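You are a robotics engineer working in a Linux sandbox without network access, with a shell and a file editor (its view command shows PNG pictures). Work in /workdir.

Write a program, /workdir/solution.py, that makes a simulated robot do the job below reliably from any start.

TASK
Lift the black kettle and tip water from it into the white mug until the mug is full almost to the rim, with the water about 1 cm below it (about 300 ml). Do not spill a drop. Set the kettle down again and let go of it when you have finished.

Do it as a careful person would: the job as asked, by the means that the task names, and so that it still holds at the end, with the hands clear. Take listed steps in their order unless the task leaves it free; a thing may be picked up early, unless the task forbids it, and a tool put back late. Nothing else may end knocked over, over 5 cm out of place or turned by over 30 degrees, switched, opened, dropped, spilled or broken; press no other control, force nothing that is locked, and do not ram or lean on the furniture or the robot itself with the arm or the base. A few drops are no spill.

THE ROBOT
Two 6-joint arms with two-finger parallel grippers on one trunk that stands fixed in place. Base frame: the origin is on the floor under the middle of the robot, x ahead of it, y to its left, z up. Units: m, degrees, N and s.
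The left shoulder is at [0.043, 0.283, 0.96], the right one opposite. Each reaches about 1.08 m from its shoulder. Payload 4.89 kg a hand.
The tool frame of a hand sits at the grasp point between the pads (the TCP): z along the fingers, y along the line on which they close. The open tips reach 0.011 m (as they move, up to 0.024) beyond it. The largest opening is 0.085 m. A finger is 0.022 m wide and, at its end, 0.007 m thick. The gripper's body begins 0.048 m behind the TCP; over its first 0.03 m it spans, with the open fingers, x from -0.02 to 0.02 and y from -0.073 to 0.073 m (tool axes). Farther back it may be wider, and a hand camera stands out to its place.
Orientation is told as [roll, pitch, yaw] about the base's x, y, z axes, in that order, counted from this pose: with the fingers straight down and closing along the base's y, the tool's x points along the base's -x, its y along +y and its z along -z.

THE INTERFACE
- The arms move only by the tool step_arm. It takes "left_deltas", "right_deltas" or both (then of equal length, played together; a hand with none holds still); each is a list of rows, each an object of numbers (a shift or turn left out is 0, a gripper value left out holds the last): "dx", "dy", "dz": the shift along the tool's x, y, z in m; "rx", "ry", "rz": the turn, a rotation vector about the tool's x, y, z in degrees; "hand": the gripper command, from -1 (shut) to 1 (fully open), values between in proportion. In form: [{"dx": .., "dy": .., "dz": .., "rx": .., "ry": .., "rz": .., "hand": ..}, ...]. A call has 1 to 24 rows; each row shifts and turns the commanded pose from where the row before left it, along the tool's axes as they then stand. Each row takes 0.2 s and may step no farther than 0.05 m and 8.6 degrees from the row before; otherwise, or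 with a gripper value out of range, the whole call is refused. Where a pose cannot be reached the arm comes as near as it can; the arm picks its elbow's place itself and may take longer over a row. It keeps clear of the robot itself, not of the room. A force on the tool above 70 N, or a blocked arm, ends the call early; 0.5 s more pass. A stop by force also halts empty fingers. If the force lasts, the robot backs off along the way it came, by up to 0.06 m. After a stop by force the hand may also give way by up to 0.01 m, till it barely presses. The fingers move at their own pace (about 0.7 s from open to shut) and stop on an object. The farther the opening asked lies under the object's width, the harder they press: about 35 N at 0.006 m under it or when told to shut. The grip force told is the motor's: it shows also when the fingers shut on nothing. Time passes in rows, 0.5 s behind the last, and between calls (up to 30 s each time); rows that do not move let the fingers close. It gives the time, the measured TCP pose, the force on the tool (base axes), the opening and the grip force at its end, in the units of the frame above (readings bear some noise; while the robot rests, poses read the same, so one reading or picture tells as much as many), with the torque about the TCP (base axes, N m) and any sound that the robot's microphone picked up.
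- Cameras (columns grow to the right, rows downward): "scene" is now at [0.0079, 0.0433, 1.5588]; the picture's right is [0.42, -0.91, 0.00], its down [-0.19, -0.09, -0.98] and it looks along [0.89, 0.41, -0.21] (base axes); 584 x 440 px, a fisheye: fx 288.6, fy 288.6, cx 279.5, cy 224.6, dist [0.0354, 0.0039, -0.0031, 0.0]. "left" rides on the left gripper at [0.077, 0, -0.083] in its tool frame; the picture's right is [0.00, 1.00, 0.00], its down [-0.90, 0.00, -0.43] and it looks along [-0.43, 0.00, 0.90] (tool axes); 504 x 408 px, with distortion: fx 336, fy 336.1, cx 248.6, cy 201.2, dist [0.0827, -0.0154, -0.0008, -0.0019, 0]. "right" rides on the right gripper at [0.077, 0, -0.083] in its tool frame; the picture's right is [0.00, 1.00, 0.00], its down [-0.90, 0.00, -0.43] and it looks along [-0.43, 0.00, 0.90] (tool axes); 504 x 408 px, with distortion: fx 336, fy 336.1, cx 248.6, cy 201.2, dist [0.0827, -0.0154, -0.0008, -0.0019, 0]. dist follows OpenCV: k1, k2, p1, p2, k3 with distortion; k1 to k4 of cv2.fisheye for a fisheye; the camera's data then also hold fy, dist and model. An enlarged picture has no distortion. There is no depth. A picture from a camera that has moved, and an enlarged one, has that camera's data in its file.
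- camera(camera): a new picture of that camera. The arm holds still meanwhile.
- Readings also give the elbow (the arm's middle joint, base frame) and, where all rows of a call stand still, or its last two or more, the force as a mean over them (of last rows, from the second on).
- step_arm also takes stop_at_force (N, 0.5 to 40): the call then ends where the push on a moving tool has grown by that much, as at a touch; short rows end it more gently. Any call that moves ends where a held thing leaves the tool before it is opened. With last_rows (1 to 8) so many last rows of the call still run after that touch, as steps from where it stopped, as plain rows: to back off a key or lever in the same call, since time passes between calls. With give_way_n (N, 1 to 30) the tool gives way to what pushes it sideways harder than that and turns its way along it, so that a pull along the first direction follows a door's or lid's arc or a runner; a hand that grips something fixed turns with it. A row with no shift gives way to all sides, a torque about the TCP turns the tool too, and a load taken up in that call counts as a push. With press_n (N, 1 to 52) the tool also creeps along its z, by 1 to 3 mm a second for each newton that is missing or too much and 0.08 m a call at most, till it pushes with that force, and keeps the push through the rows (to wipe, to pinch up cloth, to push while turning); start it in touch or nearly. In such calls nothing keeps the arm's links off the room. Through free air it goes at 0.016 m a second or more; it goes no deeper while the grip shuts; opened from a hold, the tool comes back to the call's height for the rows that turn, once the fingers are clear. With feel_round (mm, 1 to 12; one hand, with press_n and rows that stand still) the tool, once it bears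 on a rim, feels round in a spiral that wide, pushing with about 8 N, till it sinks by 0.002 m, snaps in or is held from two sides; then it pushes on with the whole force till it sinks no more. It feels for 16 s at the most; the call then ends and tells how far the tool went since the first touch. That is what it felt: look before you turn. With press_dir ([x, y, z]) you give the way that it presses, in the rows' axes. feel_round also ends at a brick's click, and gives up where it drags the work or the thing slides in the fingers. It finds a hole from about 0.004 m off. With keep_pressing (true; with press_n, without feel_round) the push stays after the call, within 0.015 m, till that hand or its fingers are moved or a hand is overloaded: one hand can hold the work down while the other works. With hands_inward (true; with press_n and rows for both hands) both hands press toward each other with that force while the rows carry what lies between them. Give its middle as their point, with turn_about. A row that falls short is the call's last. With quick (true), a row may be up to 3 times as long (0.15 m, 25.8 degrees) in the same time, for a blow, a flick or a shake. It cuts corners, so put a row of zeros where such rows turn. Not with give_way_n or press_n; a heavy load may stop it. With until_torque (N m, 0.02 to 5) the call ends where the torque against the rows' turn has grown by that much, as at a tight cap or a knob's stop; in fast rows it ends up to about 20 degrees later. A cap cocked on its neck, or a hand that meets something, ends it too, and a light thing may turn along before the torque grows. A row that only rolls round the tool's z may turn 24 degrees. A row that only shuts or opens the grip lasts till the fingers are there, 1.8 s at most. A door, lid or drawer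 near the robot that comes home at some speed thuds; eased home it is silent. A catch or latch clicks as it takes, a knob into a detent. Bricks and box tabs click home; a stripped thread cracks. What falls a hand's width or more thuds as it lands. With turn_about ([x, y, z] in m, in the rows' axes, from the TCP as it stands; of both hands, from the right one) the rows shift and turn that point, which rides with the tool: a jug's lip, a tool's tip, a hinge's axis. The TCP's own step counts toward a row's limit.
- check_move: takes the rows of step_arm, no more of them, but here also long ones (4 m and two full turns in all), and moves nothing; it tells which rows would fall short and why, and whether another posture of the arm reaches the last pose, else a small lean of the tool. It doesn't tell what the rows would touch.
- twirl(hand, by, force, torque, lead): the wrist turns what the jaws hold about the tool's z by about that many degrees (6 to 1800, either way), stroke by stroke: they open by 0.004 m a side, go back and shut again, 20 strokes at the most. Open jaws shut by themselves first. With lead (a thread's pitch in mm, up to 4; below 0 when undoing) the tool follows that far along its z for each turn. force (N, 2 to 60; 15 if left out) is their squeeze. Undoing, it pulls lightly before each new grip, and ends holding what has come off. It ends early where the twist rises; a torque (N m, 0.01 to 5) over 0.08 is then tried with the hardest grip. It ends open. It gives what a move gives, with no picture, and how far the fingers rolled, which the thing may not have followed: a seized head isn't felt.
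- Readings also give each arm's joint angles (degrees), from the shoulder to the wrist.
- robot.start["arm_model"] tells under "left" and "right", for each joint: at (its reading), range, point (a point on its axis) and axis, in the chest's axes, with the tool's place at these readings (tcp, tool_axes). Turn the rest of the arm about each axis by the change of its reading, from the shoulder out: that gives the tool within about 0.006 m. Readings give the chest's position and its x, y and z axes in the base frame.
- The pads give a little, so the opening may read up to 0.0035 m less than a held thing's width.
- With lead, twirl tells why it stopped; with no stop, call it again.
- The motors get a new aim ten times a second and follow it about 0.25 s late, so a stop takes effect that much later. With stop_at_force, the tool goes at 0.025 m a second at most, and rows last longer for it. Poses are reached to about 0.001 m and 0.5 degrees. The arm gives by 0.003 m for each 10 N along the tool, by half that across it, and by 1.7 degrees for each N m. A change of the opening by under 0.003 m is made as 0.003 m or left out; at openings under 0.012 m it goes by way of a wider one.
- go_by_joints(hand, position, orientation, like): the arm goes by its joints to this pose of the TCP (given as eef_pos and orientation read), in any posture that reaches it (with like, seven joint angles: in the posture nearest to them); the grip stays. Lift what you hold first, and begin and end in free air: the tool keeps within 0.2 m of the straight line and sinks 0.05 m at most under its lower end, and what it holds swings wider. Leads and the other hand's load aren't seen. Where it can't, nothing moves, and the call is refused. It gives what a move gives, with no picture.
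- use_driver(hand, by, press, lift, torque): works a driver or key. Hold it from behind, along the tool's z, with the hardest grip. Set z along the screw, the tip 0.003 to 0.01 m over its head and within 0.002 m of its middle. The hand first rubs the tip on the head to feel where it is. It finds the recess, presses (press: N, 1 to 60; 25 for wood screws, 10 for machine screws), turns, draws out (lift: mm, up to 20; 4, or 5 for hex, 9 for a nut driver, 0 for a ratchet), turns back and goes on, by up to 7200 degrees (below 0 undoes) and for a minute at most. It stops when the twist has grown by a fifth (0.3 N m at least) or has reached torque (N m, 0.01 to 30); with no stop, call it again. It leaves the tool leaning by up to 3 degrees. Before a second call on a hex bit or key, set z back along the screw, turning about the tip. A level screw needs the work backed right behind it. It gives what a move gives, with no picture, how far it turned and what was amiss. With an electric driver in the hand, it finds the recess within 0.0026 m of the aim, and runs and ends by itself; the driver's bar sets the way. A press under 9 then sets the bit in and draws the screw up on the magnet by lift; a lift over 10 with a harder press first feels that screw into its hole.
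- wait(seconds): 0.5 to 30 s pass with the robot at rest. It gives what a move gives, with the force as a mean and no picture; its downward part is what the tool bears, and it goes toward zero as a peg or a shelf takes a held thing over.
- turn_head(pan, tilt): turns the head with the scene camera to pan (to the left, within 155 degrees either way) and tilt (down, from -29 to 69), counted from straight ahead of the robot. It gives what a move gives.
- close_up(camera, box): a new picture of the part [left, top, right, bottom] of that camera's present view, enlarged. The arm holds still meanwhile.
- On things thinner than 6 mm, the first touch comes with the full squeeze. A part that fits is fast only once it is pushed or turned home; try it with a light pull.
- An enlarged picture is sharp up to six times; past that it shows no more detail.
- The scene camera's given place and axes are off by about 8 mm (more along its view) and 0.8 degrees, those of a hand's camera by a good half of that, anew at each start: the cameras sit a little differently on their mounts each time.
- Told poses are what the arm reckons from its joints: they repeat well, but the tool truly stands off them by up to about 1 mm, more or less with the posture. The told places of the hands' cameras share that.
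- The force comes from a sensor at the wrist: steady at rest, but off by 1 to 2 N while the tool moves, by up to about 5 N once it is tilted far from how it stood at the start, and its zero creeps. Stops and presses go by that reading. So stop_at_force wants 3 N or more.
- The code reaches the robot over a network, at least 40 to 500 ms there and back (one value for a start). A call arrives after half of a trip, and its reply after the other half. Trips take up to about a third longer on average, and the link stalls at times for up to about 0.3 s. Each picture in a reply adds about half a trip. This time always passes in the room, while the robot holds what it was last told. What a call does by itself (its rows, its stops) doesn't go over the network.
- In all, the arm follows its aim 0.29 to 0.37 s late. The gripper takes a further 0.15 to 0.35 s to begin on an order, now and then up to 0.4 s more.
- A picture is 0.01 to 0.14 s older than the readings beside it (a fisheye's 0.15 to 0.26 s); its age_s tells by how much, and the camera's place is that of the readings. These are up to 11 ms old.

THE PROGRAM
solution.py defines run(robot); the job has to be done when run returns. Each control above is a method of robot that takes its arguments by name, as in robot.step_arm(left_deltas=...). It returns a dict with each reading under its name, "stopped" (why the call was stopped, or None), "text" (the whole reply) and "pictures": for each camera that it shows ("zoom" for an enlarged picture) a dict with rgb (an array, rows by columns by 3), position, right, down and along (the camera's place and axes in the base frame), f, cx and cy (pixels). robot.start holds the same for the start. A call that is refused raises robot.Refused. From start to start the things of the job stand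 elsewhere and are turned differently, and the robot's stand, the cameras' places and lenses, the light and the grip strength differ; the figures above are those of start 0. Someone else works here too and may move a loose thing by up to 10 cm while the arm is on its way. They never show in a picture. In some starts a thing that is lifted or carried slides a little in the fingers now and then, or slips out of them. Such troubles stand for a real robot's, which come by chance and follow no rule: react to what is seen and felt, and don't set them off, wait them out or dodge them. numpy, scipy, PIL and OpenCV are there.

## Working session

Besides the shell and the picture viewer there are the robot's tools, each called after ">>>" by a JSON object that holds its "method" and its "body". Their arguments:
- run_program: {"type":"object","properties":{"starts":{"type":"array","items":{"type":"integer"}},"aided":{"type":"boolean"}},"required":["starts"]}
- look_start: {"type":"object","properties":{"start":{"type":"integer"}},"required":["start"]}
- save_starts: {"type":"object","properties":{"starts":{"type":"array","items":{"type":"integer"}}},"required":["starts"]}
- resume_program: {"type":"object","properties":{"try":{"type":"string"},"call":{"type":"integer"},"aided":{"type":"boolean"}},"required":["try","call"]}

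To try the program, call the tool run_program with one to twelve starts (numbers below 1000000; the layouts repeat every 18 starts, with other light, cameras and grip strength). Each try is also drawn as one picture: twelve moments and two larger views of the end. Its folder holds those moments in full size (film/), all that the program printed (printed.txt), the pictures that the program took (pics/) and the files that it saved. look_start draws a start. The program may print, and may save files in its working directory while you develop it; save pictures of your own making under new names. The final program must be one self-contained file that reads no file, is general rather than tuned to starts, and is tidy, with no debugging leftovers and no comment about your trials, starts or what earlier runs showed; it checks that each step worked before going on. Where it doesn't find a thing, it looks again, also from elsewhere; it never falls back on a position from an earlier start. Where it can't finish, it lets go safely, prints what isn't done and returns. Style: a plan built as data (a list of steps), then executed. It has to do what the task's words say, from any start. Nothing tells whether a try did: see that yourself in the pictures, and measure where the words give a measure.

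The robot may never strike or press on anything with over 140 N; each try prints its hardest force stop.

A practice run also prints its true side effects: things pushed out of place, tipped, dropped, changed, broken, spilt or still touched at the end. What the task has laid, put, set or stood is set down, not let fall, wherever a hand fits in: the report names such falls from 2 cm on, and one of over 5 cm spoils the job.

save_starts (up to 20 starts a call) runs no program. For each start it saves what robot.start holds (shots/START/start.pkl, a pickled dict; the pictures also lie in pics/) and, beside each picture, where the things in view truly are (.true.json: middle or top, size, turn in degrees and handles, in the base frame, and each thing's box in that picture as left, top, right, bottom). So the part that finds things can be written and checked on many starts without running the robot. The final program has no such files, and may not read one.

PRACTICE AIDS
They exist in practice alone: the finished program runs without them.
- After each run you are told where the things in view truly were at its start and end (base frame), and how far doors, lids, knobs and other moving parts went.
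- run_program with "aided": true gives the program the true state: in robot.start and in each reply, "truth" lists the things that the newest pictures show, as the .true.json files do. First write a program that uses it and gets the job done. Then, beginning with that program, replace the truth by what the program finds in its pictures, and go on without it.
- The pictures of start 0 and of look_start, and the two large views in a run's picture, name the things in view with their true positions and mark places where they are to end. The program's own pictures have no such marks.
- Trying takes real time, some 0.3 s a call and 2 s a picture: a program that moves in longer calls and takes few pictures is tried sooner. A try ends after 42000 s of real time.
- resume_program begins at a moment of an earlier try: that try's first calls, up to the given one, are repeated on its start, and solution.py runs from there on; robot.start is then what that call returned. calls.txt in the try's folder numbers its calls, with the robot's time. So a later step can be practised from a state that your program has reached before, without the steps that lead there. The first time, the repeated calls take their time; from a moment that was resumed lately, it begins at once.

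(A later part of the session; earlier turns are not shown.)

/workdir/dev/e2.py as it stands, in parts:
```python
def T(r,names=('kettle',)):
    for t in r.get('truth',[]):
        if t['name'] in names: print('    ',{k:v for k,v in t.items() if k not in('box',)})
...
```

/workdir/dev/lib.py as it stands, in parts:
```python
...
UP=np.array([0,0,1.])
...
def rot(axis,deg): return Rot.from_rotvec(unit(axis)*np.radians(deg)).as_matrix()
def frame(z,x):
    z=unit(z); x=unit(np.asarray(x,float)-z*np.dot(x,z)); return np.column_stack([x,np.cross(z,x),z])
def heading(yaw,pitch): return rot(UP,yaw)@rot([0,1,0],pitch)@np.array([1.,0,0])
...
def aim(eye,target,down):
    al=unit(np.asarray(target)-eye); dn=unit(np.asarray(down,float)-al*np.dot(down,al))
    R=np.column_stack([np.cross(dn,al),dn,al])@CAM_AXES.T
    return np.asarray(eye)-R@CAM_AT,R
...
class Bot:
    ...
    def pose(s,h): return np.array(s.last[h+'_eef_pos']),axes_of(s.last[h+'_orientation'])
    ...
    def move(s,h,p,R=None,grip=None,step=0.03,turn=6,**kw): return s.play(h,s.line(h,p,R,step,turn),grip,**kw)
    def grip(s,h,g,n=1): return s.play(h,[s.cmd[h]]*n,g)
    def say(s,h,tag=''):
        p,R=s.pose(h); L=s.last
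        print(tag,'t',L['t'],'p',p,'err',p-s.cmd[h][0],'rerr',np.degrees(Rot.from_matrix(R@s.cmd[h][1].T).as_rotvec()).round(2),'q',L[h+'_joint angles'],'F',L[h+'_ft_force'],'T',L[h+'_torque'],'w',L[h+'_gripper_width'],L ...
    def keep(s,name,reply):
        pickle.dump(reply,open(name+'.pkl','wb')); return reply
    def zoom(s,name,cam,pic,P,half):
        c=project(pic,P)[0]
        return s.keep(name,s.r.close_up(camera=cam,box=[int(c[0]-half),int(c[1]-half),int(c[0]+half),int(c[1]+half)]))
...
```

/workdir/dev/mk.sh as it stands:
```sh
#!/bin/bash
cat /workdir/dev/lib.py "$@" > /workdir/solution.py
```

```bash
cd /workdir; head -12 runs/004_start0/printed.txt | cut -c1-260; cat > dev/show.py <<'EOF'
import sys,pickle,glob,numpy as np
from PIL import Image, ImageDraw
# show.py run cols scale name...
run=glob.glob(f'/workdir/runs/{sys.argv[1]}_*')[0]; cols=int(sys.argv[2]); sc=float(sys.argv[3]); ims=[]
for n in sys.argv[4:]:
    flip=n.endswith('^'); n=n.rstrip('^')
    for f in sorted(glob.glob(f'{run}/{n}' + ('' if n.endswith('png') or n.endswith('jpg') else '.pkl'))):
        if f.endswith('pkl'):
            d=pickle.load(open(f,'rb')); d=list(d['pictures'].values())[0] if 'pictures' in d else d; im=Image.fromarray(d['rgb'])
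        else: im=Image.open(f).convert('RGB')
        if flip: im=im.rotate(180)
        im=im.resize((int(im.width*sc),int(im.height*sc)),Image.LANCZOS); ImageDraw.Draw(im).text((3,3),f.split('/')[-1],fill=(255,255,0)); ims.append(im)
w=max(i.width for i in ims); h=max(i.height for i in ims)
W=Image.new('RGB',(w*min(cols,len(ims)),h*((len(ims)+cols-1)//cols)))
for k,i in enumerate(ims): W.paste(i,((k%cols)*w,(k//cols)*h))
W.save('/workdir/pics/a.png'); print(W.size)
EOF
python3 dev/show.py 004 3 1 pre^ at^ end^ l5^ l50^ 'film/11*png'
```

```text
 t 3.5 p [0.7015 0.177  1.2243] err [-0.      0.0003 -0.0004] rerr [ 0.04  0.1  -0.11] q [6.1, 7.8, 0.0, 83.7, 124.5, 80.6, -14.3] F [1.6, -0.1, 0.6] T [0.02, 0.18, -0.01] w 0.0851 0.1
 t 7.3 p [ 0.8089 -0.0459  1.1343] err [-0.0005 -0.0008 -0.0007] rerr [-0.17  0.38 -0.27] q [19.9, 30.4, 0.0, 83.0, 172.5, 98.9, 5.1] F [-0.5, -0.7, 0.9] T [0.04, 0.02, 0.09] w 0.0474 0.1
 t 9.1 p [ 0.9199 -0.0267  1.0689] err [-0.0004 -0.0012 -0.0011] rerr [-0.21  0.06  0.05] q [18.3, 48.0, 0.0, 62.9, 170.6, 97.2, 4.0] F [-0.2, -0.6, 1.2] T [0.02, 0.07, 0.09] w 0.0474 0.0
 t 13.1 p [ 0.9845 -0.0157  1.032 ] err [ 0.0002 -0.0015 -0.0005] rerr [-0.21  0.06  0.05] q [17.6, 59.9, 0.0, 45.8, 165.4, 96.6, 3.6] F [0.3, -0.4, 0.8] T [0.0, 0.06, 0.07] w 0.0474 0.0
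 t 15.5 p [ 0.9843 -0.0152  1.032 ] err [ 0.     -0.001  -0.0005] rerr [-1.09  0.1  -0.42] q [17.8, 60.1, 0.0, 45.4, 164.9, 97.6, 3.3] F [2.8, -0.2, 1.6] T [-0.5, 0.12, -0.07] w 0.0241 34.0
 t 17.1 p [ 0.9842 -0.0152  1.032 ] err [-0.0001 -0.001  -0.0005] rerr [-1.14  0.09 -0.3 ] q [17.8, 60.0, 0.0, 45.4, 164.9, 97.6, 3.2] F [2.8, -1.1, 2.0] T [-0.56, 0.0, 0.04] w 0.0241 33.7
     {'name': 'kettle', 'centre': [0.98, 0.074, 0.994], 'size': [0.219, 0.156, 0.196], 'yaw': -90.0, 'tilt': 0, 'foot_top_z': [0.896, 1.092], 'handles': [[0.98, -0.02, 1.009]]}
 t 18.3 p [ 0.9848 -0.0151  1.0325] err [ 0.0005 -0.0009 -0.005 ] rerr [-1.31  0.15  0.04] q [17.8, 60.1, 0.0, 45.2, 164.7, 97.4, 2.8] F [-0.2, -0.2, -10.1] T [-0.67, -0.1, 0.14] w 0.0241 34.6
     {'name': 'kettle', 'centre': [0.98, 0.074, 0.994], 'size': [0.219, 0.156, 0.196], 'yaw': -90.0, 'tilt': 0, 'foot_top_z': [0.896, 1.093], 'handles': [[0.981, -0.019, 1.01]]}
 t 20.2 p [ 0.9843 -0.0156  1.0407] err [ 0.     -0.0014 -0.0018] rerr [-0.13  0.18 -0.07] q [17.6, 59.5, 0.0, 45.3, 164.4, 96.7, 3.8] F [0.5, -0.9, -11.3] T [-1.05, -0.11, 0.05] w 0.0248 34.6
     {'name': 'kettle', 'centre': [0.979, 0.072, 0.998], 'size': [0.219, 0.156, 0.196], 'yaw': -89.0, 'tilt': 3, 'foot_top_z': [0.895, 1.102], 'handles': [[0.98, -0.021, 1.017]]}
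 t 22.7 p [ 0.9841 -0.0152  1.0518] err [-0.0002 -0.001  -0.0007] rerr [-0.2   0.27 -0.06] q [17.6, 58.9, 0.0, 44.6, 163.1, 96.7, 3.7] F [0.2, -0.9, -11.6] T [-1.14, -0.14, 0.05] w 0.0263 34.9
(1920, 816)
```

View /workdir/pics/a.png

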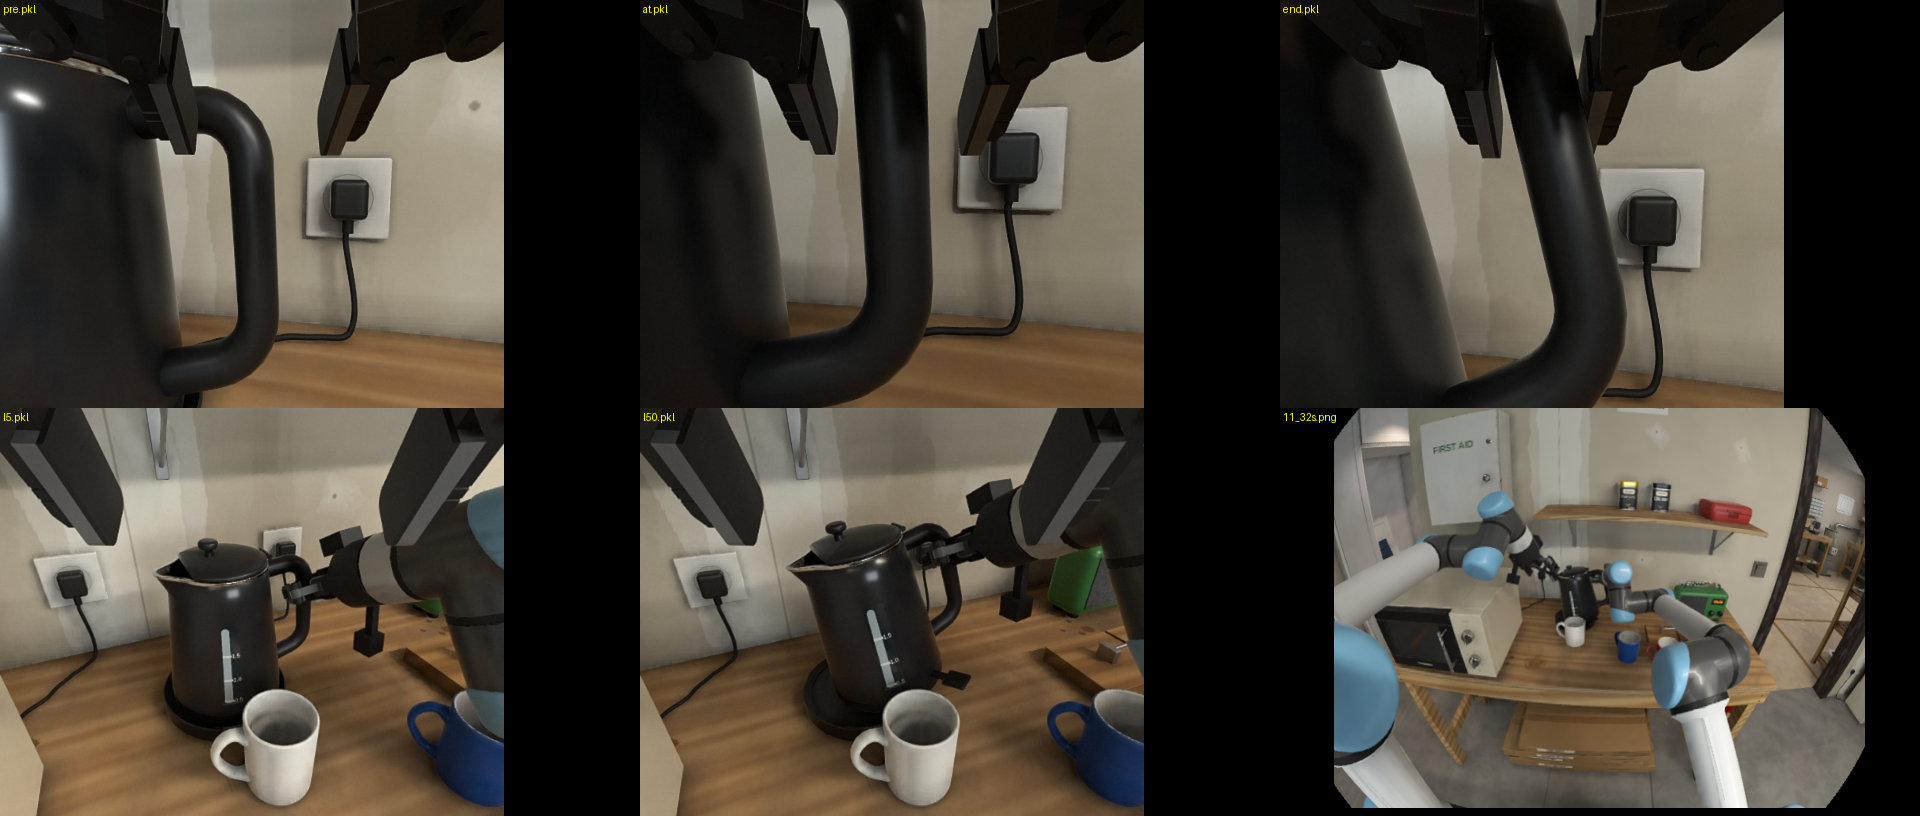

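```bash
cd /workdir/dev && cat >> lib.py <<'EOF'
KPTS={('kettle','centre'):[-0.031,0,0.098],('kettle','handles'):[-0.125,0,0.113],('kettle lid','pivot'):[-0.062,0,0.199],('kettle lid','handles'):[0.013,0,0.222],('kettle lid','centre'):[-0.003,0,0.199],('kettle switch','pivot'):[-0.036,0.063,0.022],('kettle switch','centre'):[-0.055,0.097,0.022]}
def true_kettle(r):
    """kettle frame: origin foot centre, x to spout, z up"""
    A=[];B=[];tr=r.get('truth',[]); k=None
    for t in tr:
        if t['name']=='kettle': k=t
        for (n,f),q in KPTS.items():
            if t['name']==n and f in t: A.append(q); B.append(t[f][0] if f=='handles' else t[f])
    if len(A)<4: return None
    A=np.array(A);B=np.array(B)
    R=Rot.align_vectors(B-B.mean(0),A-A.mean(0))[0].as_matrix()
    return B.mean(0)-R@A.mean(0),R
def kdesc(K):
    if K is None: return 'None'
    p,R=K; y,t,ro=Rot.from_matrix(R).as_euler('ZYX',degrees=True)
    return 'foot %s yaw %.1f tip %.1f roll %.1f lip %s'%(p.round(4),y,t,ro,(p+R@[0.078,0,0.196]).round(4))
EOF
cat > e3.py <<'EOF'
def run(robot):
    b=Bot(robot)
    K=np.array([t['handles'][0] for t in robot.start['truth'] if t['name']=='kettle'][0])
    ax=K+[0,0.125,0]
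    robot.turn_head(pan=3,tilt=32)
    p,R=aim(np.array([ax[0]-0.36,ax[1]+0.1,1.25]),ax+[0,-0.05,0],UP)
    b.move('left',p,R)
    for kind,yaw,pit,loc,deep in [('bar',10,32,[-0.122,0,0.142],0.005),('bar',10,32,[-0.121,0,0.157],0.005),('bar',35,32,[-0.122,0,0.142],0.005),('top',15,25,[-0.082,0,0.179],0.005),('top',15,25,[-0.082,0,0.179],0.014)]:
        P,RK=true_kettle(robot.camera(camera='left'))
        G=P+RK@loc; R=frame(heading(yaw,pit),-UP if kind=='bar' else -RK[:,0])
        b.move('right',G-0.1*R[:,2],R,grip=0.1)
        b.move('right',G+deep*R[:,2],step=0.015); 
        F0=np.array(b.last['right_ft_force']);T0=np.array(b.last['right_torque'])
        b.grip('right',-1); w0=b.last['right_gripper_width']
        p=b.cmd['right'][0]
        b.move('right',p+[0,0,0.05],step=0.005)
        b.last=robot.wait(seconds=1); L=b.last
        print(kind,yaw,pit,loc,deep,'w',w0,L['right_gripper_width'],L['right_grip_force'],'F',np.array(L['right_ft_force'])-F0,'T',np.array(L['right_torque'])-T0,'short',(b.pose('right')[0]-b.cmd['right'][0]).round(3))
        print('      ',kdesc(true_kettle(b.keep(f'{kind}{yaw}_{int(loc[2]*1000)}_{int(deep*1000)}',robot.camera(camera='left')))))
        b.move('right',p,step=0.005); b.grip('right',0.1)
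        b.move('right',G-0.1*R[:,2])
EOF
./mk.sh e3.py
```

```text
(no output)
```

>>> {"method": "run_program", "body": {"starts": [0,3,4,5], "aided": true}}

```text
start 0: the program ran to its end; ended at 101 s after 52 calls; force stops 0; side effects: none; picture: runs/005_start0/film.png
truly, at the start (base frame, m): kettle middle [0.98, 0.077, 0.994], turned -90.0 degrees; mug middle [0.831, 0.112, 0.927], turned 82.0 degrees; microwave power dial middle [0.57, 0.397, 1.074], turned to 180.0 degrees (shut 0.0, open 180.0); microwave timer dial middle [0.57, 0.397, 0.977], turned to -0.0 degrees (shut 0.0, open 300.0)
truly, at the end (base frame, m): kettle middle [0.981, 0.071, 0.994], turned -100.0 degrees; mug middle [0.831, 0.112, 0.927], turned 82.0 degrees; kettle lid middle [0.987, 0.098, 1.095], turned to -0.0 degrees (shut 0.0, open 82.0); kettle switch middle [0.882, 0.064, 0.918], turned to 0.0 degrees (shut 0.0, open 14.0); mug middle [0.76, -0.099, 0.927], turned 40.0 degrees; kettle base middle [0.983, 0.106, 0.891], turned -89.0 degrees; kettle plug middle [1.168, -0.08, 1.02], turned -90.0 degrees; microwave power dial middle [0.57, 0.397, 1.074], turned to 180.0 degrees (shut 0.0, open 180.0); kettle base cord middle [1.129, -0.018, 0.903]; worktop joint sample middle [0.88, -0.302, 0.906], turned -90.0 degrees; mug middle [0.72, -0.229, 0.927], turned 80.0 degrees; microwave timer dial middle [0.57, 0.397, 0.977], turned to -0.0 degrees (shut 0.0, open 300.0); tea tin middle [1.112, -0.099, 1.416], turned -92.0 degrees; microwave plug middle [1.168, 0.29, 1.02], turned -90.0 degrees; lid middle [1.112, -0.099, 1.467], turned -92.0 degrees; tea tin middle [1.121, -0.235, 1.416], turned -94.0 degrees
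truly, parts that move: microwave power dial turns from 0 (shut) to 180 (open) degrees: 180 at the start, 180 to 180 on the way, 180 at the end; microwave timer dial turns from 0 (shut) to 300 (open) degrees: -0 at the start, -0 to -0 on the way, -0 at the end; kettle lid turns from 0 (shut) to 82 (open) degrees: -0 at the start, -0 to -0 on the way, -0 at the end; kettle switch turns from 0 (shut) to 14 (open) degrees: 0 at the start, 0 to 0 on the way, 0 at the end; worktop joint sample loose half slides from 0 (shut) to 6 (open) mm: -0 at the start, -0 to -0 on the way, -0 at the end
bar 10 32 [-0.122, 0, 0.142] 0.005 w 0.0241 0.0263 34.9 F [  0.1  -1.3 -13.9] T [-1.25 -0.25  0.14] short [-0.    -0.001  0.   ]
       foot [0.9572 0.0888 0.9341] yaw 94.7 tip 6.2 roll 6.2 lip [0.9701 0.1887 1.1195]
bar 10 32 [-0.121, 0, 0.157] 0.005 w 0.0266 0.0274 34.8 F [  0.1   0.  -13.7] T [-1.43 -0.22 -0.03] short [ 0. -0. -0.]
       foot [0.9579 0.1034 0.9501] yaw 98.5 tip -0.6 roll 5.1 lip [0.9638 0.1811 1.1461]
bar 35 32 [-0.122, 0, 0.142] 0.005 w 0.0229 0.0226 34.1 F [-0.9 -0.1 -8.7] T [-0.44 -0.23  0.09] short [-0.001 -0.001 -0.   ]
       foot [0.9418 0.0709 0.9286] yaw 86.1 tip 15.1 roll 22.4 lip [1.0248 0.1879 1.0833]
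top 15 25 [-0.082, 0, 0.179] 0.005 w 0.0244 0.0241 34.2 F [  0.9  -0.5 -13.5] T [-0.81 -0.13  0.11] short [-0.001 -0.001 -0.   ]
       foot [0.9709 0.0929 0.9413] yaw 81.7 tip 5.0 roll 10.2 lip [1.0188 0.1815 1.1266]
top 15 25 [-0.082, 0, 0.179] 0.014 w 0.0263 0.0259 30.9 F [  0.   0. -15.] T [-0.67 -0.2  -0.05] short [-0.001 -0.001 -0.001]
       foot [0.9909 0.0822 0.9377] yaw 77.6 tip 7.2 roll 1.5 lip [1.0176 0.1806 1.1223]

start 3: the program ran to its end; ended at 102 s after 52 calls; force stops 0; side effects: none; picture: runs/005_start3/film.png
truly, at the start (base frame, m): kettle middle [0.98, 0.027, 0.994], turned -90.0 degrees; mug middle [0.695, -0.036, 0.927], turned -12.0 degrees; microwave power dial middle [0.57, 0.347, 1.074], turned to 180.0 degrees (shut 0.0, open 180.0); microwave timer dial middle [0.57, 0.347, 0.977], turned to -0.0 degrees (shut 0.0, open 300.0)
truly, at the end (base frame, m): kettle middle [0.987, 0.017, 0.998], turned -87.0 degrees; mug middle [0.695, -0.036, 0.927], turned -12.0 degrees; kettle lid middle [0.982, 0.048, 1.098], turned to -0.0 degrees (shut 0.0, open 82.0); kettle switch middle [0.894, -0.014, 0.92], turned to 0.0 degrees (shut 0.0, open 14.0); kettle base middle [0.979, 0.058, 0.891], turned -90.0 degrees; kettle plug middle [1.168, -0.13, 1.02], turned -90.0 degrees; microwave power dial middle [0.57, 0.347, 1.074], turned to 180.0 degrees (shut 0.0, open 180.0); kettle base cord middle [1.127, -0.067, 0.903]; mug middle [0.76, -0.243, 0.927], turned 40.0 degrees; tea tin middle [1.112, -0.149, 1.416], turned -92.0 degrees; microwave timer dial middle [0.57, 0.347, 0.977], turned to -0.0 degrees (shut 0.0, open 300.0); microwave plug middle [1.168, 0.24, 1.02], turned -90.0 degrees; lid middle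 [1.112, -0.149, 1.467], turned -92.0 degrees; worktop joint sample middle [0.88, -0.447, 0.906], turned -90.0 degrees; tea tin middle [1.121, -0.285, 1.416], turned -94.0 degrees; microwave cord middle [1.076, 0.293, 0.903]
truly, parts that move: microwave power dial turns from 0 (shut) to 180 (open) degrees: 180 at the start, 180 to 180 on the way, 180 at the end; microwave timer dial turns from 0 (shut) to 300 (open) degrees: -0 at the start, -0 to -0 on the way, -0 at the end; kettle lid turns from 0 (shut) to 82 (open) degrees: -0 at the start, -0 to -0 on the way, -0 at the end; kettle switch turns from 0 (shut) to 14 (open) degrees: 0 at the start, 0 to 0 on the way, 0 at the end
bar 10 32 [-0.122, 0, 0.142] 0.005 w 0.0244 0.0241 44.7 F [  0.1   0.2 -14.5] T [-1.43 -0.32 -0.05] short [-0.    -0.    -0.001]
       foot [0.9587 0.0533 0.9443] yaw 94.7 tip 1.2 roll 4.9 lip [0.9685 0.1365 1.1379]
bar 10 32 [-0.121, 0, 0.157] 0.005 w 0.0272 0.0276 44.4 F [ -0.7  -0.1 -13.1] T [-1.45 -0.06 -0.03] short [-0.    -0.001 -0.001]
       foot [0.9709 0.0582 0.9502] yaw 93.1 tip -1.4 roll 4.1 lip [0.9808 0.132  1.1475]
bar 35 32 [-0.122, 0, 0.142] 0.005 w 0.0241 0.0244 45.1 F [  0.2   0.4 -13.6] T [-1.26 -0.59 -0.05] short [-0.     0.    -0.001]
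       foot [0.9437 0.0335 0.9389] yaw 109.8 tip 4.2 roll 8.8 lip [0.9409 0.1302 1.1264]
top 15 25 [-0.082, 0, 0.179] 0.005 w 0.0237 0.0237 45.0 F [ -0.1   0.  -14.4] T [-0.83 -0.48 -0.01] short [-0.001 -0.001 -0.   ]
       foot [0.9488 0.0491 0.951 ] yaw 97.6 tip 0.9 roll 9.7 lip [0.9709 0.1336 1.143 ]
top 15 25 [-0.082, 0, 0.179] 0.014 w 0.0304 0.0289 32.4 F [  0.4   0.1 -14.7] T [-0.48 -0.27 -0.02] short [-0.001 -0.    -0.001]
       foot [0.9952 0.0069 0.9406] yaw 85.2 tip 14.9 roll -1.3 lip [1.0013 0.1327 1.1099]

start 4: the program ran to its end; ended at 107 s after 52 calls; force stops 0; side effects: none; picture: runs/005_start4/film.png
truly, at the start (base frame, m): kettle middle [0.98, 0.027, 0.994], turned -90.0 degrees; mug middle [0.671, 0.091, 0.927], turned 48.0 degrees; microwave power dial middle [0.57, 0.347, 1.074], turned to 180.0 degrees (shut 0.0, open 180.0); microwave timer dial middle [0.57, 0.347, 0.977], turned to -0.0 degrees (shut 0.0, open 300.0); microwave door middle [0.598, 0.576, 1.021], turned to 0.0 degrees (shut 0.0, open 100.0)
truly, at the end (base frame, m): kettle middle [0.993, 0.017, 0.999], turned -87.0 degrees; mug middle [0.671, 0.091, 0.927], turned 48.0 degrees; kettle lid middle [0.988, 0.049, 1.099], turned to -0.0 degrees (shut 0.0, open 82.0); kettle switch middle [0.902, -0.016, 0.921], turned to 0.0 degrees (shut 0.0, open 14.0); mug middle [0.76, -0.107, 0.927], turned 40.0 degrees; kettle base middle [0.98, 0.058, 0.891], turned -90.0 degrees; kettle plug middle [1.168, -0.13, 1.02], turned -90.0 degrees; kettle base cord middle [1.127, -0.068, 0.903]; microwave power dial middle [0.57, 0.347, 1.074], turned to 180.0 degrees (shut 0.0, open 180.0); worktop joint sample middle [0.88, -0.311, 0.906],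 turned -90.0 degrees; mug middle [0.72, -0.237, 0.927], turned 80.0 degrees; tea tin middle [1.112, -0.149, 1.416], turned -92.0 degrees; microwave timer dial middle [0.57, 0.347, 0.977], turned to -0.0 degrees (shut 0.0, open 300.0); microwave plug middle [1.168, 0.24, 1.02], turned -90.0 degrees; lid middle [1.112, -0.149, 1.467], turned -92.0 degrees; worktop joint sample loose half middle [0.88, -0.405, 0.895], slid to -0.0 (shut 0.0, open 0.006)
truly, parts that move: microwave power dial turns from 0 (shut) to 180 (open) degrees: 180 at the start, 180 to 180 on the way, 180 at the end; microwave timer dial turns from 0 (shut) to 300 (open) degrees: -0 at the start, -0 to -0 on the way, -0 at the end; microwave door turns from 0 (shut) to 100 (open) degrees: 0 at the start, 0 to 0 on the way, 0 at the end; kettle lid turns from 0 (shut) to 82 (open) degrees: -0 at the start, -0 to -0 on the way, -0 at the end; kettle switch turns from 0 (shut) to 14 (open) degrees: 0 at the start, 0 to 0 on the way, 0 at the end; worktop joint sample loose half slides from 0 (shut) to 6 (open) mm: -0 at the start, -0 to -0 on the way, -0 at the end
bar 10 32 [-0.122, 0, 0.142] 0.005 w 0.0239 0.0243 42.4 F [  0.6   0.1 -14.3] T [-1.4  -0.26 -0.01] short [-0.  0.  0.]
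       foot [0.9604 0.0537 0.9445] yaw 94.3 tip 1.3 roll 4.4 lip [0.9692 0.137  1.1381]
bar 10 32 [-0.121, 0, 0.157] 0.005 w 0.0274 0.0274 42.5 F [  0.5  -0.3 -14.4] T [-1.42 -0.11  0.01] short [ 0.  0. -0.]
       foot [0.9726 0.0604 0.9511] yaw 96.4 tip -1.9 roll 2.6 lip [0.9736 0.1326 1.1493]
bar 35 32 [-0.122, 0, 0.142] 0.005 w 0.0239 0.0247 43.1 F [  0.3   0.  -14.4] T [-1.17 -0.68  0.02] short [-0.  0.  0.]
       foot [0.9495 0.0327 0.9392] yaw 110.6 tip 4.3 roll 8.5 lip [0.9441 0.1293 1.1266]
top 15 25 [-0.082, 0, 0.179] 0.005 w 0.0239 0.0236 42.6 F [  0.2   0.4 -14. ] T [-0.83 -0.43 -0.04] short [-0. -0. -0.]
       foot [0.9539 0.0476 0.9508] yaw 97.4 tip 1.4 roll 10.4 lip [0.9785 0.1343 1.1415]
top 15 25 [-0.082, 0, 0.179] 0.014 w 0.0304 0.0289 30.5 F [  0.1  -0.2 -13.7] T [-0.46 -0.2   0.03] short [-0.  0.  0.]
       foot [1.0012 0.0059 0.9416] yaw 84.7 tip 15.4 roll -1.5 lip [1.0078 0.1332 1.1097]

start 5: the program ran to its end; ended at 109 s after 52 calls; force stops 0; side effects: none; picture: runs/005_start5/film.png
truly, at the start (base frame, m): kettle middle [1.03, -0.023, 0.994], turned -90.0 degrees; mug middle [0.733, 0.034, 0.927], turned 39.0 degrees; microwave power dial middle [0.62, 0.296, 1.074], turned to 180.0 degrees (shut 0.0, open 180.0); microwave timer dial middle [0.62, 0.296, 0.977], turned to -0.0 degrees (shut 0.0, open 300.0)
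truly, at the end (base frame, m): kettle middle [1.04, -0.036, 0.999], turned -90.0 degrees; mug middle [0.733, 0.034, 0.927], turned 39.0 degrees; kettle lid middle [1.037, -0.004, 1.099], turned to -0.0 degrees (shut 0.0, open 82.0); kettle switch middle [0.946, -0.063, 0.921], turned to 0.0 degrees (shut 0.0, open 14.0); kettle base middle [1.03, 0.008, 0.891], turned -90.0 degrees; kettle plug middle [1.218, -0.18, 1.02], turned -90.0 degrees; mug middle [0.81, -0.248, 0.927], turned 40.0 degrees; microwave power dial middle [0.62, 0.296, 1.074], turned to 180.0 degrees (shut 0.0, open 180.0); kettle base cord middle [1.177, -0.118, 0.903]; tea tin middle [1.162, -0.199, 1.416], turned -92.0 degrees; microwave timer dial middle [0.62, 0.296, 0.977], turned to -0.0 degrees (shut 0.0, open 300.0); worktop joint sample middle [0.93, -0.452, 0.906], turned -90.0 degrees; mug middle [0.77, -0.378, 0.927], turned 80.0 degrees; microwave plug middle [1.218, 0.19, 1.02], turned -90.0 degrees; lid middle [1.162, -0.199, 1.467], turned -92.0 degrees; tea tin middle [1.171, -0.335, 1.416], turned -94.0 degrees
truly, parts that move: microwave power dial turns from 0 (shut) to 180 (open) degrees: 180 at the start, 180 to 180 on the way, 180 at the end; microwave timer dial turns from 0 (shut) to 300 (open) degrees: -0 at the start, -0 to -0 on the way, -0 at the end; kettle lid turns from 0 (shut) to 82 (open) degrees: -0 at the start, -0 to -0 on the way, -0 at the end; kettle switch turns from 0 (shut) to 14 (open) degrees: 0 at the start, 0 to 0 on the way, 0 at the end
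bar 10 32 [-0.122, 0, 0.142] 0.005 w 0.0241 0.0252 36.2 F [  0.2   0.1 -14. ] T [-1.4  -0.3  -0.03] short [ 0.    -0.001  0.001]
       foot [ 1.0061 -0.0024  0.9404] yaw 95.1 tip 3.2 roll 5.8 lip [1.0178 0.0878 1.1307]
bar 10 32 [-0.121, 0, 0.157] 0.005 w 0.0275 0.0275 35.8 F [  1.3   0.  -13.9] T [-1.42 -0.19  0.01] short [ 0.    -0.001  0.001]
       foot [1.0069 0.0053 0.9525] yaw 96.0 tip -0.8 roll 6.6 lip [1.0213 0.0827 1.1482]
bar 35 32 [-0.122, 0, 0.142] 0.005 w 0.0231 0.0258 36.0 F [ -0.2   0.4 -14.4] T [-1.1  -0.69 -0.07] short [-0.     0.     0.001]
       foot [ 0.9878 -0.0306  0.9339] yaw 107.6 tip 9.5 roll 11.2 lip [0.991  0.0846 1.1106]
top 15 25 [-0.082, 0, 0.179] 0.005 w 0.0245 0.0245 34.7 F [  0.    0.1 -14.4] T [-0.77 -0.42 -0.02] short [ 0. -0.  0.]
       foot [ 1.0004 -0.0049  0.9494] yaw 85.7 tip 4.6 roll 13.6 lip [1.0532 0.0844 1.133 ]
top 15 25 [-0.082, 0, 0.179] 0.014 w 0.0286 0.0272 28.1 F [  0.7  -0.3 -14. ] T [-0.54 -0.17  0.06] short [ 0.     0.    -0.001]
       foot [ 1.0406 -0.0366  0.9418] yaw 83.2 tip 12.2 roll 0.7 lip [1.0568 0.0801 1.1168]
```

```bash
cd /workdir/dev && cat >> lib.py <<'EOF'
LIP=np.array([0.078,0,0.196])
def kaxes(yaw,tip): return rot(UP,yaw)@rot([0,1,0],tip)
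def true_mug(r):
    t=[t for t in r['truth'] if t['name']=='mug'][0]; a=np.radians(t['yaw'])
    return np.array(t['centre'])+[-0.019*np.cos(a),-0.019*np.sin(a),0.048]
EOF
cat > e4.py <<'EOF'
def run(robot):
    b=Bot(robot)
    K=np.array([t['handles'][0] for t in robot.start['truth'] if t['name']=='kettle'][0])
    ax=K+[0,0.125,0]; M=true_mug(robot.start)
    robot.turn_head(pan=3,tilt=32)
    b.move('left',*aim(np.array([ax[0]-0.38,ax[1]+0.1,1.25]),ax+[0,-0.05,0],UP))
    P,RK=true_kettle(robot.camera(camera='left'))
    G=P+RK@[-0.121,0,0.157]; R=frame(heading(0,30),-UP)
    b.move('right',G-0.1*R[:,2],R,grip=0.1)
    b.move('right',G+0.005*R[:,2],step=0.015)
    b.grip('right',-1)
    b.move('right',b.cmd['right'][0]+[0,0,0.03],step=0.005)
    b.move('right',b.cmd['right'][0]+[-0.02,0,0.09],step=0.01); b.say('right')
    def inhand(tag):
        r=b.keep(tag,robot.camera(camera='left'))
        P,RK=true_kettle(r); p,R=b.pose('right'); print(tag,kdesc((P,RK)),'| in hand',(R.T@(P+RK@LIP-p)).round(4))
        return R.T@(P+RK@LIP-p),R.T@RK
    l,Q=inhand('lifted')
    def tcp(lip,yaw,tip):
        R=kaxes(yaw,tip)@Q.T; return lip-R@l,R
    yaw=135; d=heading(yaw,0)
    b.move('left',*aim(M+[-0.24,0.06,0.17],M+[0,0,0.03],UP)); b.say('left')
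    b.move('right',*tcp(np.r_[M[:2]-0.015*d[:2],1.21],yaw,10),step=0.012,turn=3); b.say('right')
    b.move('right',*tcp(np.r_[M[:2]-0.015*d[:2],1.10],yaw,40),step=0.008,turn=2); b.say('right')
    l,Q=inhand('t40')
    for tip in (48,52,55,58,60,62,64,66):
        z=max(0.925+0.196*np.cos(np.radians(tip)),1.015)
        b.move('right',*tcp(np.r_[M[:2]-0.015*d[:2],z],yaw,tip),step=0.004,turn=0.5)
        b.last=robot.wait(seconds=1)
        print(tip,b.last['t'],b.last['right_mean force'],b.last['right_torque'],b.last['right_gripper_width'], [x for x in b.last['text'].split('\n') if 'sound' in x or 'hear' in x])
        inhand('t%d'%tip)
        pic=robot.camera(camera='left')['pictures']['left']
        r=b.zoom('z%d'%tip,'left',pic,M+[0,0,0.01],80)
    print([t for t in r['truth'] if t['name'] in('mug','kettle')][:2])
    pic=b.keep('s',robot.camera(camera='scene'))['pictures']['scene']
    b.zoom('sz','scene',pic,M,48)
EOF
./mk.sh e4.py
```

```text
(no output)
```

>>> {"method": "run_program", "body": {"starts": [0], "aided": true}}

```text
start 0: the program ran to its end; ended at 63 s after 55 calls; force stops 0; side effects: kettle tipped; kettle is still touched; picture: runs/006_start0/film.png
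truly, at the start (base frame, m): kettle middle [0.98, 0.077, 0.994], turned -90.0 degrees; mug middle [0.831, 0.112, 0.927], turned 82.0 degrees; microwave power dial middle [0.57, 0.397, 1.074], turned to 180.0 degrees (shut 0.0, open 180.0); microwave timer dial middle [0.57, 0.397, 0.977], turned to -0.0 degrees (shut 0.0, open 300.0)
truly, at the end (base frame, m): kettle middle [0.931, -0.006, 1.071], turned -47.0 degrees; mug middle [0.831, 0.112, 0.927], turned 82.0 degrees; kettle lid middle [0.86, 0.068, 1.093], turned to -0.0 degrees (shut 0.0, open 82.0); kettle switch middle [0.916, -0.129, 1.056], turned to -0.0 degrees (shut 0.0, open 14.0); microwave power dial middle [0.57, 0.397, 1.074], turned to 180.0 degrees (shut 0.0, open 180.0); mug middle [0.76, -0.099, 0.927], turned 40.0 degrees; kettle base middle [0.98, 0.108, 0.891], turned -90.0 degrees; tea tin middle [1.112, -0.099, 1.416], turned -92.0 degrees; microwave timer dial middle [0.57, 0.397, 0.977], turned to -0.0 degrees (shut 0.0, open 300.0); kettle base cord middle [1.127, -0.018, 0.903]; lid middle [1.112, -0.099, 1.467], turned -92.0 degrees; worktop joint sample middle [0.88, -0.302, 0.906], turned -90.0 degrees; tea tin middle [1.121, -0.235, 1.416], turned -94.0 degrees; mug middle [0.72, -0.229, 0.927], turned 80.0 degrees; microwave plug middle [1.168, 0.29, 1.02], turned -90.0 degrees; lid middle [1.121, -0.235, 1.467], turned -94.0 degrees
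truly, parts that move: microwave power dial turns from 0 (shut) to 180 (open) degrees: 180 at the start, 180 to 180 on the way, 180 at the end; microwave timer dial turns from 0 (shut) to 300 (open) degrees: -0 at the start, -0 to -0 on the way, -0 at the end; kettle lid turns from 0 (shut) to 82 (open) degrees: -0 at the start, -0 to -0 on the way, -0 at the end; kettle switch turns from 0 (shut) to 14 (open) degrees: 0 at the start, 0 to 0 on the way, -0 at the end; worktop joint sample loose half slides from 0 (shut) to 6 (open) mm: -0 at the start, -0 to -0 on the way, -0 at the end
 0.0004 -0.0001 -0.0004] rerr [ 0.23 -0.1  -0.09] q [13.8, 12.4, 0.0, 94.4, 141.8, 90.0, -0.4] F [2.0, -0.6, 1.3] T [0.12, 0.29, 0.07] w 0.0851 0.0
 t 23.5 p [ 0.9763 -0.065   1.2006] err [ 0.0007 -0.0006  0.0001] rerr [ 0.21 -0.13 -0.01] q [7.7, 48.9, 0.0, 43.9, 154.3, 67.0, -24.6] F [0.2, -1.4, -12.7] T [-0.82, -0.76, 0.2] w 0.0266 34.9
 t 27.3 p [ 0.9606 -0.0487  1.1912] err [ 0.0007  0.0001 -0.0008] rerr [0.12 0.39 0.03] q [12.2, 48.0, 0.0, 53.1, 173.3, 80.8, -46.2] F [0.3, -1.2, -12.6] T [-0.37, -0.23, 0.21] w 0.0252 34.9
t40 foot [ 0.9624 -0.0462  0.9982] yaw 136.0 tip 37.8 roll 1.8 lip [0.8358 0.0843 1.1053] | in hand [-0.0423  0.1935 -0.0372]
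48 33.8 [0.17, -2.26, -11.51] [-0.22, 0.12, 0.34] 0.0248 []
t48 foot [ 0.9759 -0.0522  0.9805] yaw 134.1 tip 46.3 roll -0.6 lip [0.8383 0.0868 1.0594] | in hand [-0.0483  0.1928 -0.037 ]
52 38.3 [0.3, -2.3, -11.89] [-0.17, 0.12, 0.32] 0.0244 []
t52 foot [ 0.9763 -0.0518  0.9824] yaw 133.1 tip 49.2 roll -1.2 lip [0.8371 0.0908 1.0515] | in hand [-0.0538  0.1918 -0.0375]
55 42.5 [-0.11, -2.01, -11.49] [-0.13, 0.26, 0.27] 0.0244 []
t55 foot [ 0.9782 -0.0534  0.9842] yaw 133.3 tip 52.0 roll -1.2 lip [0.8361 0.0909 1.0432] | in hand [-0.0534  0.192  -0.0383]
58 46.8 [-0.18, -1.8, -11.78] [-0.07, 0.27, 0.29] 0.0244 []
t58 foot [ 0.9806 -0.0549  0.9852] yaw 133.0 tip 55.0 roll -1.4 lip [0.837  0.0918 1.0335] | in hand [-0.0537  0.1921 -0.0384]
60 50.8 [-0.04, -2.0, -12.32] [0.01, 0.25, 0.32] 0.0244 []
t60 foot [ 0.9814 -0.0561  0.987 ] yaw 132.6 tip 57.4 roll -1.8 lip [0.8369 0.0922 1.027 ] | in hand [-0.0539  0.1921 -0.0375]
62 54.6 [0.74, -2.12, -12.09] [0.04, 0.32, 0.36] 0.0244 []
t62 foot [ 0.9808 -0.0562  0.987 ] yaw 133.0 tip 58.6 roll -1.3 lip [0.8357 0.0928 1.0225] | in hand [-0.0545  0.1919 -0.0382]
64 58.5 [0.09, -2.71, -11.62] [0.06, 0.39, 0.39] 0.0244 []
t64 foot [ 0.9815 -0.0562  0.9919] yaw 133.1 tip 60.6 roll -1.4 lip [0.8353 0.0932 1.02  ] | in hand [-0.0542  0.1919 -0.0388]
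66 62.3 [-0.06, -2.32, -11.96] [0.12, 0.43, 0.32] 0.0244 []
t66 foot [ 0.9821 -0.0571  0.9981] yaw 132.4 tip 62.6 roll -1.8 lip [0.8361 0.0937 1.0192] | in hand [-0.0549  0.1925 -0.0377]
[{'name': 'kettle', 'centre': [0.931, -0.006, 1.071], 'size': [0.219, 0.156, 0.196], 'yaw': -47.0, 'tilt': 62, 'foot_top_z': [0.928, 1.214], 'handles': [[0.951, -0.028, 1.161]]}, {'name': 'mug', 'centre': [0.831, 0.112, 0.927], 'size': [0.116, 0.078, 0.095], 'yaw': 82.0, 'tilt': 0, 'foot_top_z': [0.88, 0.975], 'handles': [[0.838, 0.165, 0.935]]}]
```

```bash
cd /workdir; head -3 runs/006_start0/printed.txt | cut -c1-260; python3 dev/show.py 006 3 0.9 lifted^ t40^ t66^ z66^ s sz
```

```text
 t 18.0 p [ 0.9646 -0.0134  1.1692] err [ 0.0002 -0.0004 -0.0013] rerr [-0.   0.3  0. ] q [20.7, 55.3, 0.0, 34.0, 147.3, 107.9, 10.8] F [-0.1, -0.8, -13.0] T [-1.37, -0.03, 0.09] w 0.0263 34.5
lifted foot [0.9541 0.1082 1.0206] yaw 95.6 tip -1.6 roll 2.2 lip [0.9546 0.1811 1.2186] | in hand [-0.0376  0.1945 -0.0335]
 t 19.7 p [0.6961 0.1262 1.1207] err [ 0.0004 -0.0001 -0.0004] rerr [ 0.23 -0.1  -0.09] q [13.8, 12.4, 0.0, 94.4, 141.8, 90.0, -0.4] F [2.0, -0.6, 1.3] T [0.12, 0.29, 0.07] w 0.0851 0.0
(1575, 1050)
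```

View /workdir/pics/a.png

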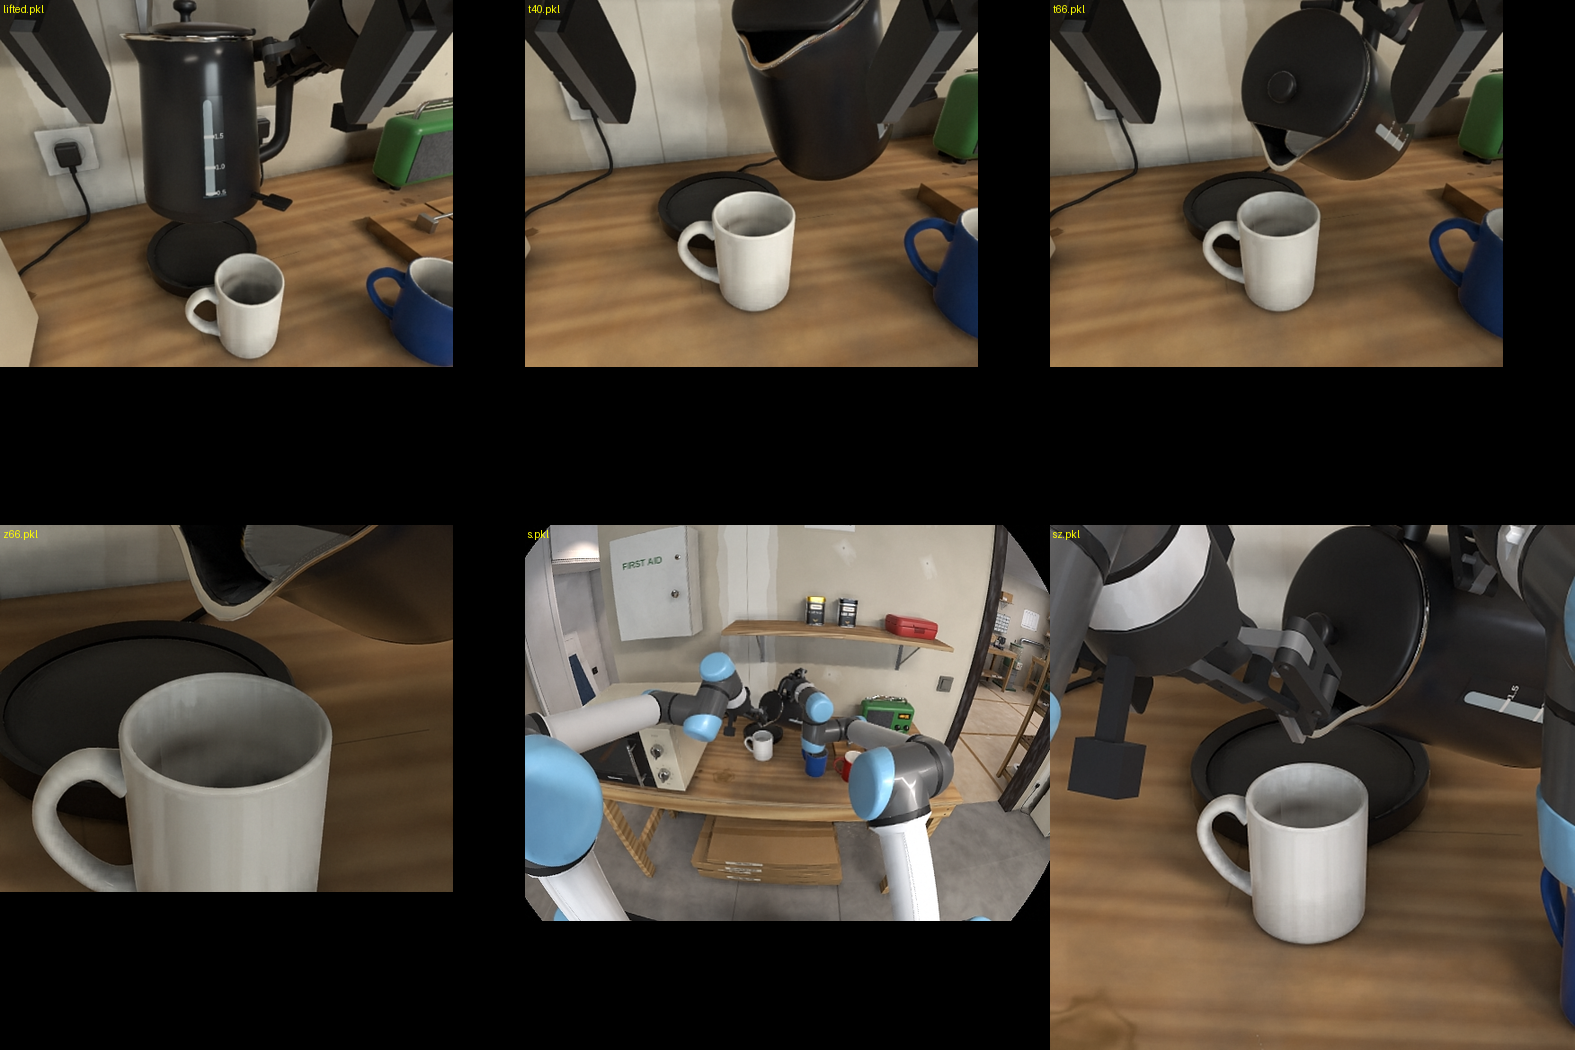

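```bash
cd /workdir/dev && tail -8 ../runs/006_start0/calls.txt; cat > e5.py <<'EOF'
def run(robot):
    b=Bot(robot)
    r=robot.camera(camera='left'); M=true_mug(r)
    P,RK=true_kettle(r); p,R=b.pose('right'); l,Q=R.T@(P+RK@LIP-p),R.T@RK
    def tcp(lip,yaw,tip):
        R=kaxes(yaw,tip)@Q.T; return lip-R@l,R
    yaw=135; d=heading(yaw,0)
    b.move('left',*aim(M+[-0.17,0.05,0.20],M+[0,0,0.0],UP)); b.say('left')
    pic=b.keep('full',robot.camera(camera='left'))['pictures']['left']
    for tip in np.arange(63,76.1,1):
        b.move('right',*tcp(np.r_[M[:2]-0.012*d[:2],1.015],yaw,tip),step=0.004,turn=0.25)
        b.zoom('y%d'%tip,'left',pic,M+[0,0,0.01],70)
        b.last=robot.wait(seconds=3)
        print(tip,b.last['t'],b.last['right_mean force'],b.last['right_torque'],b.last['right_gripper_width'], [x for x in b.last['text'].split('\n') if 'sound' in x or 'hear' in x])
        r=b.zoom('z%d'%tip,'left',pic,M+[0,0,0.01],70)
        print('   ',kdesc(true_kettle(r)))
EOF
./mk.sh e5.py
```

```text
48 58.9 s close_up
49 60.7 s step_arm
50 62.3 s wait
51 62.4 s camera
52 62.6 s camera
53 62.7 s close_up
54 62.9 s camera
55 63.0 s close_up
```

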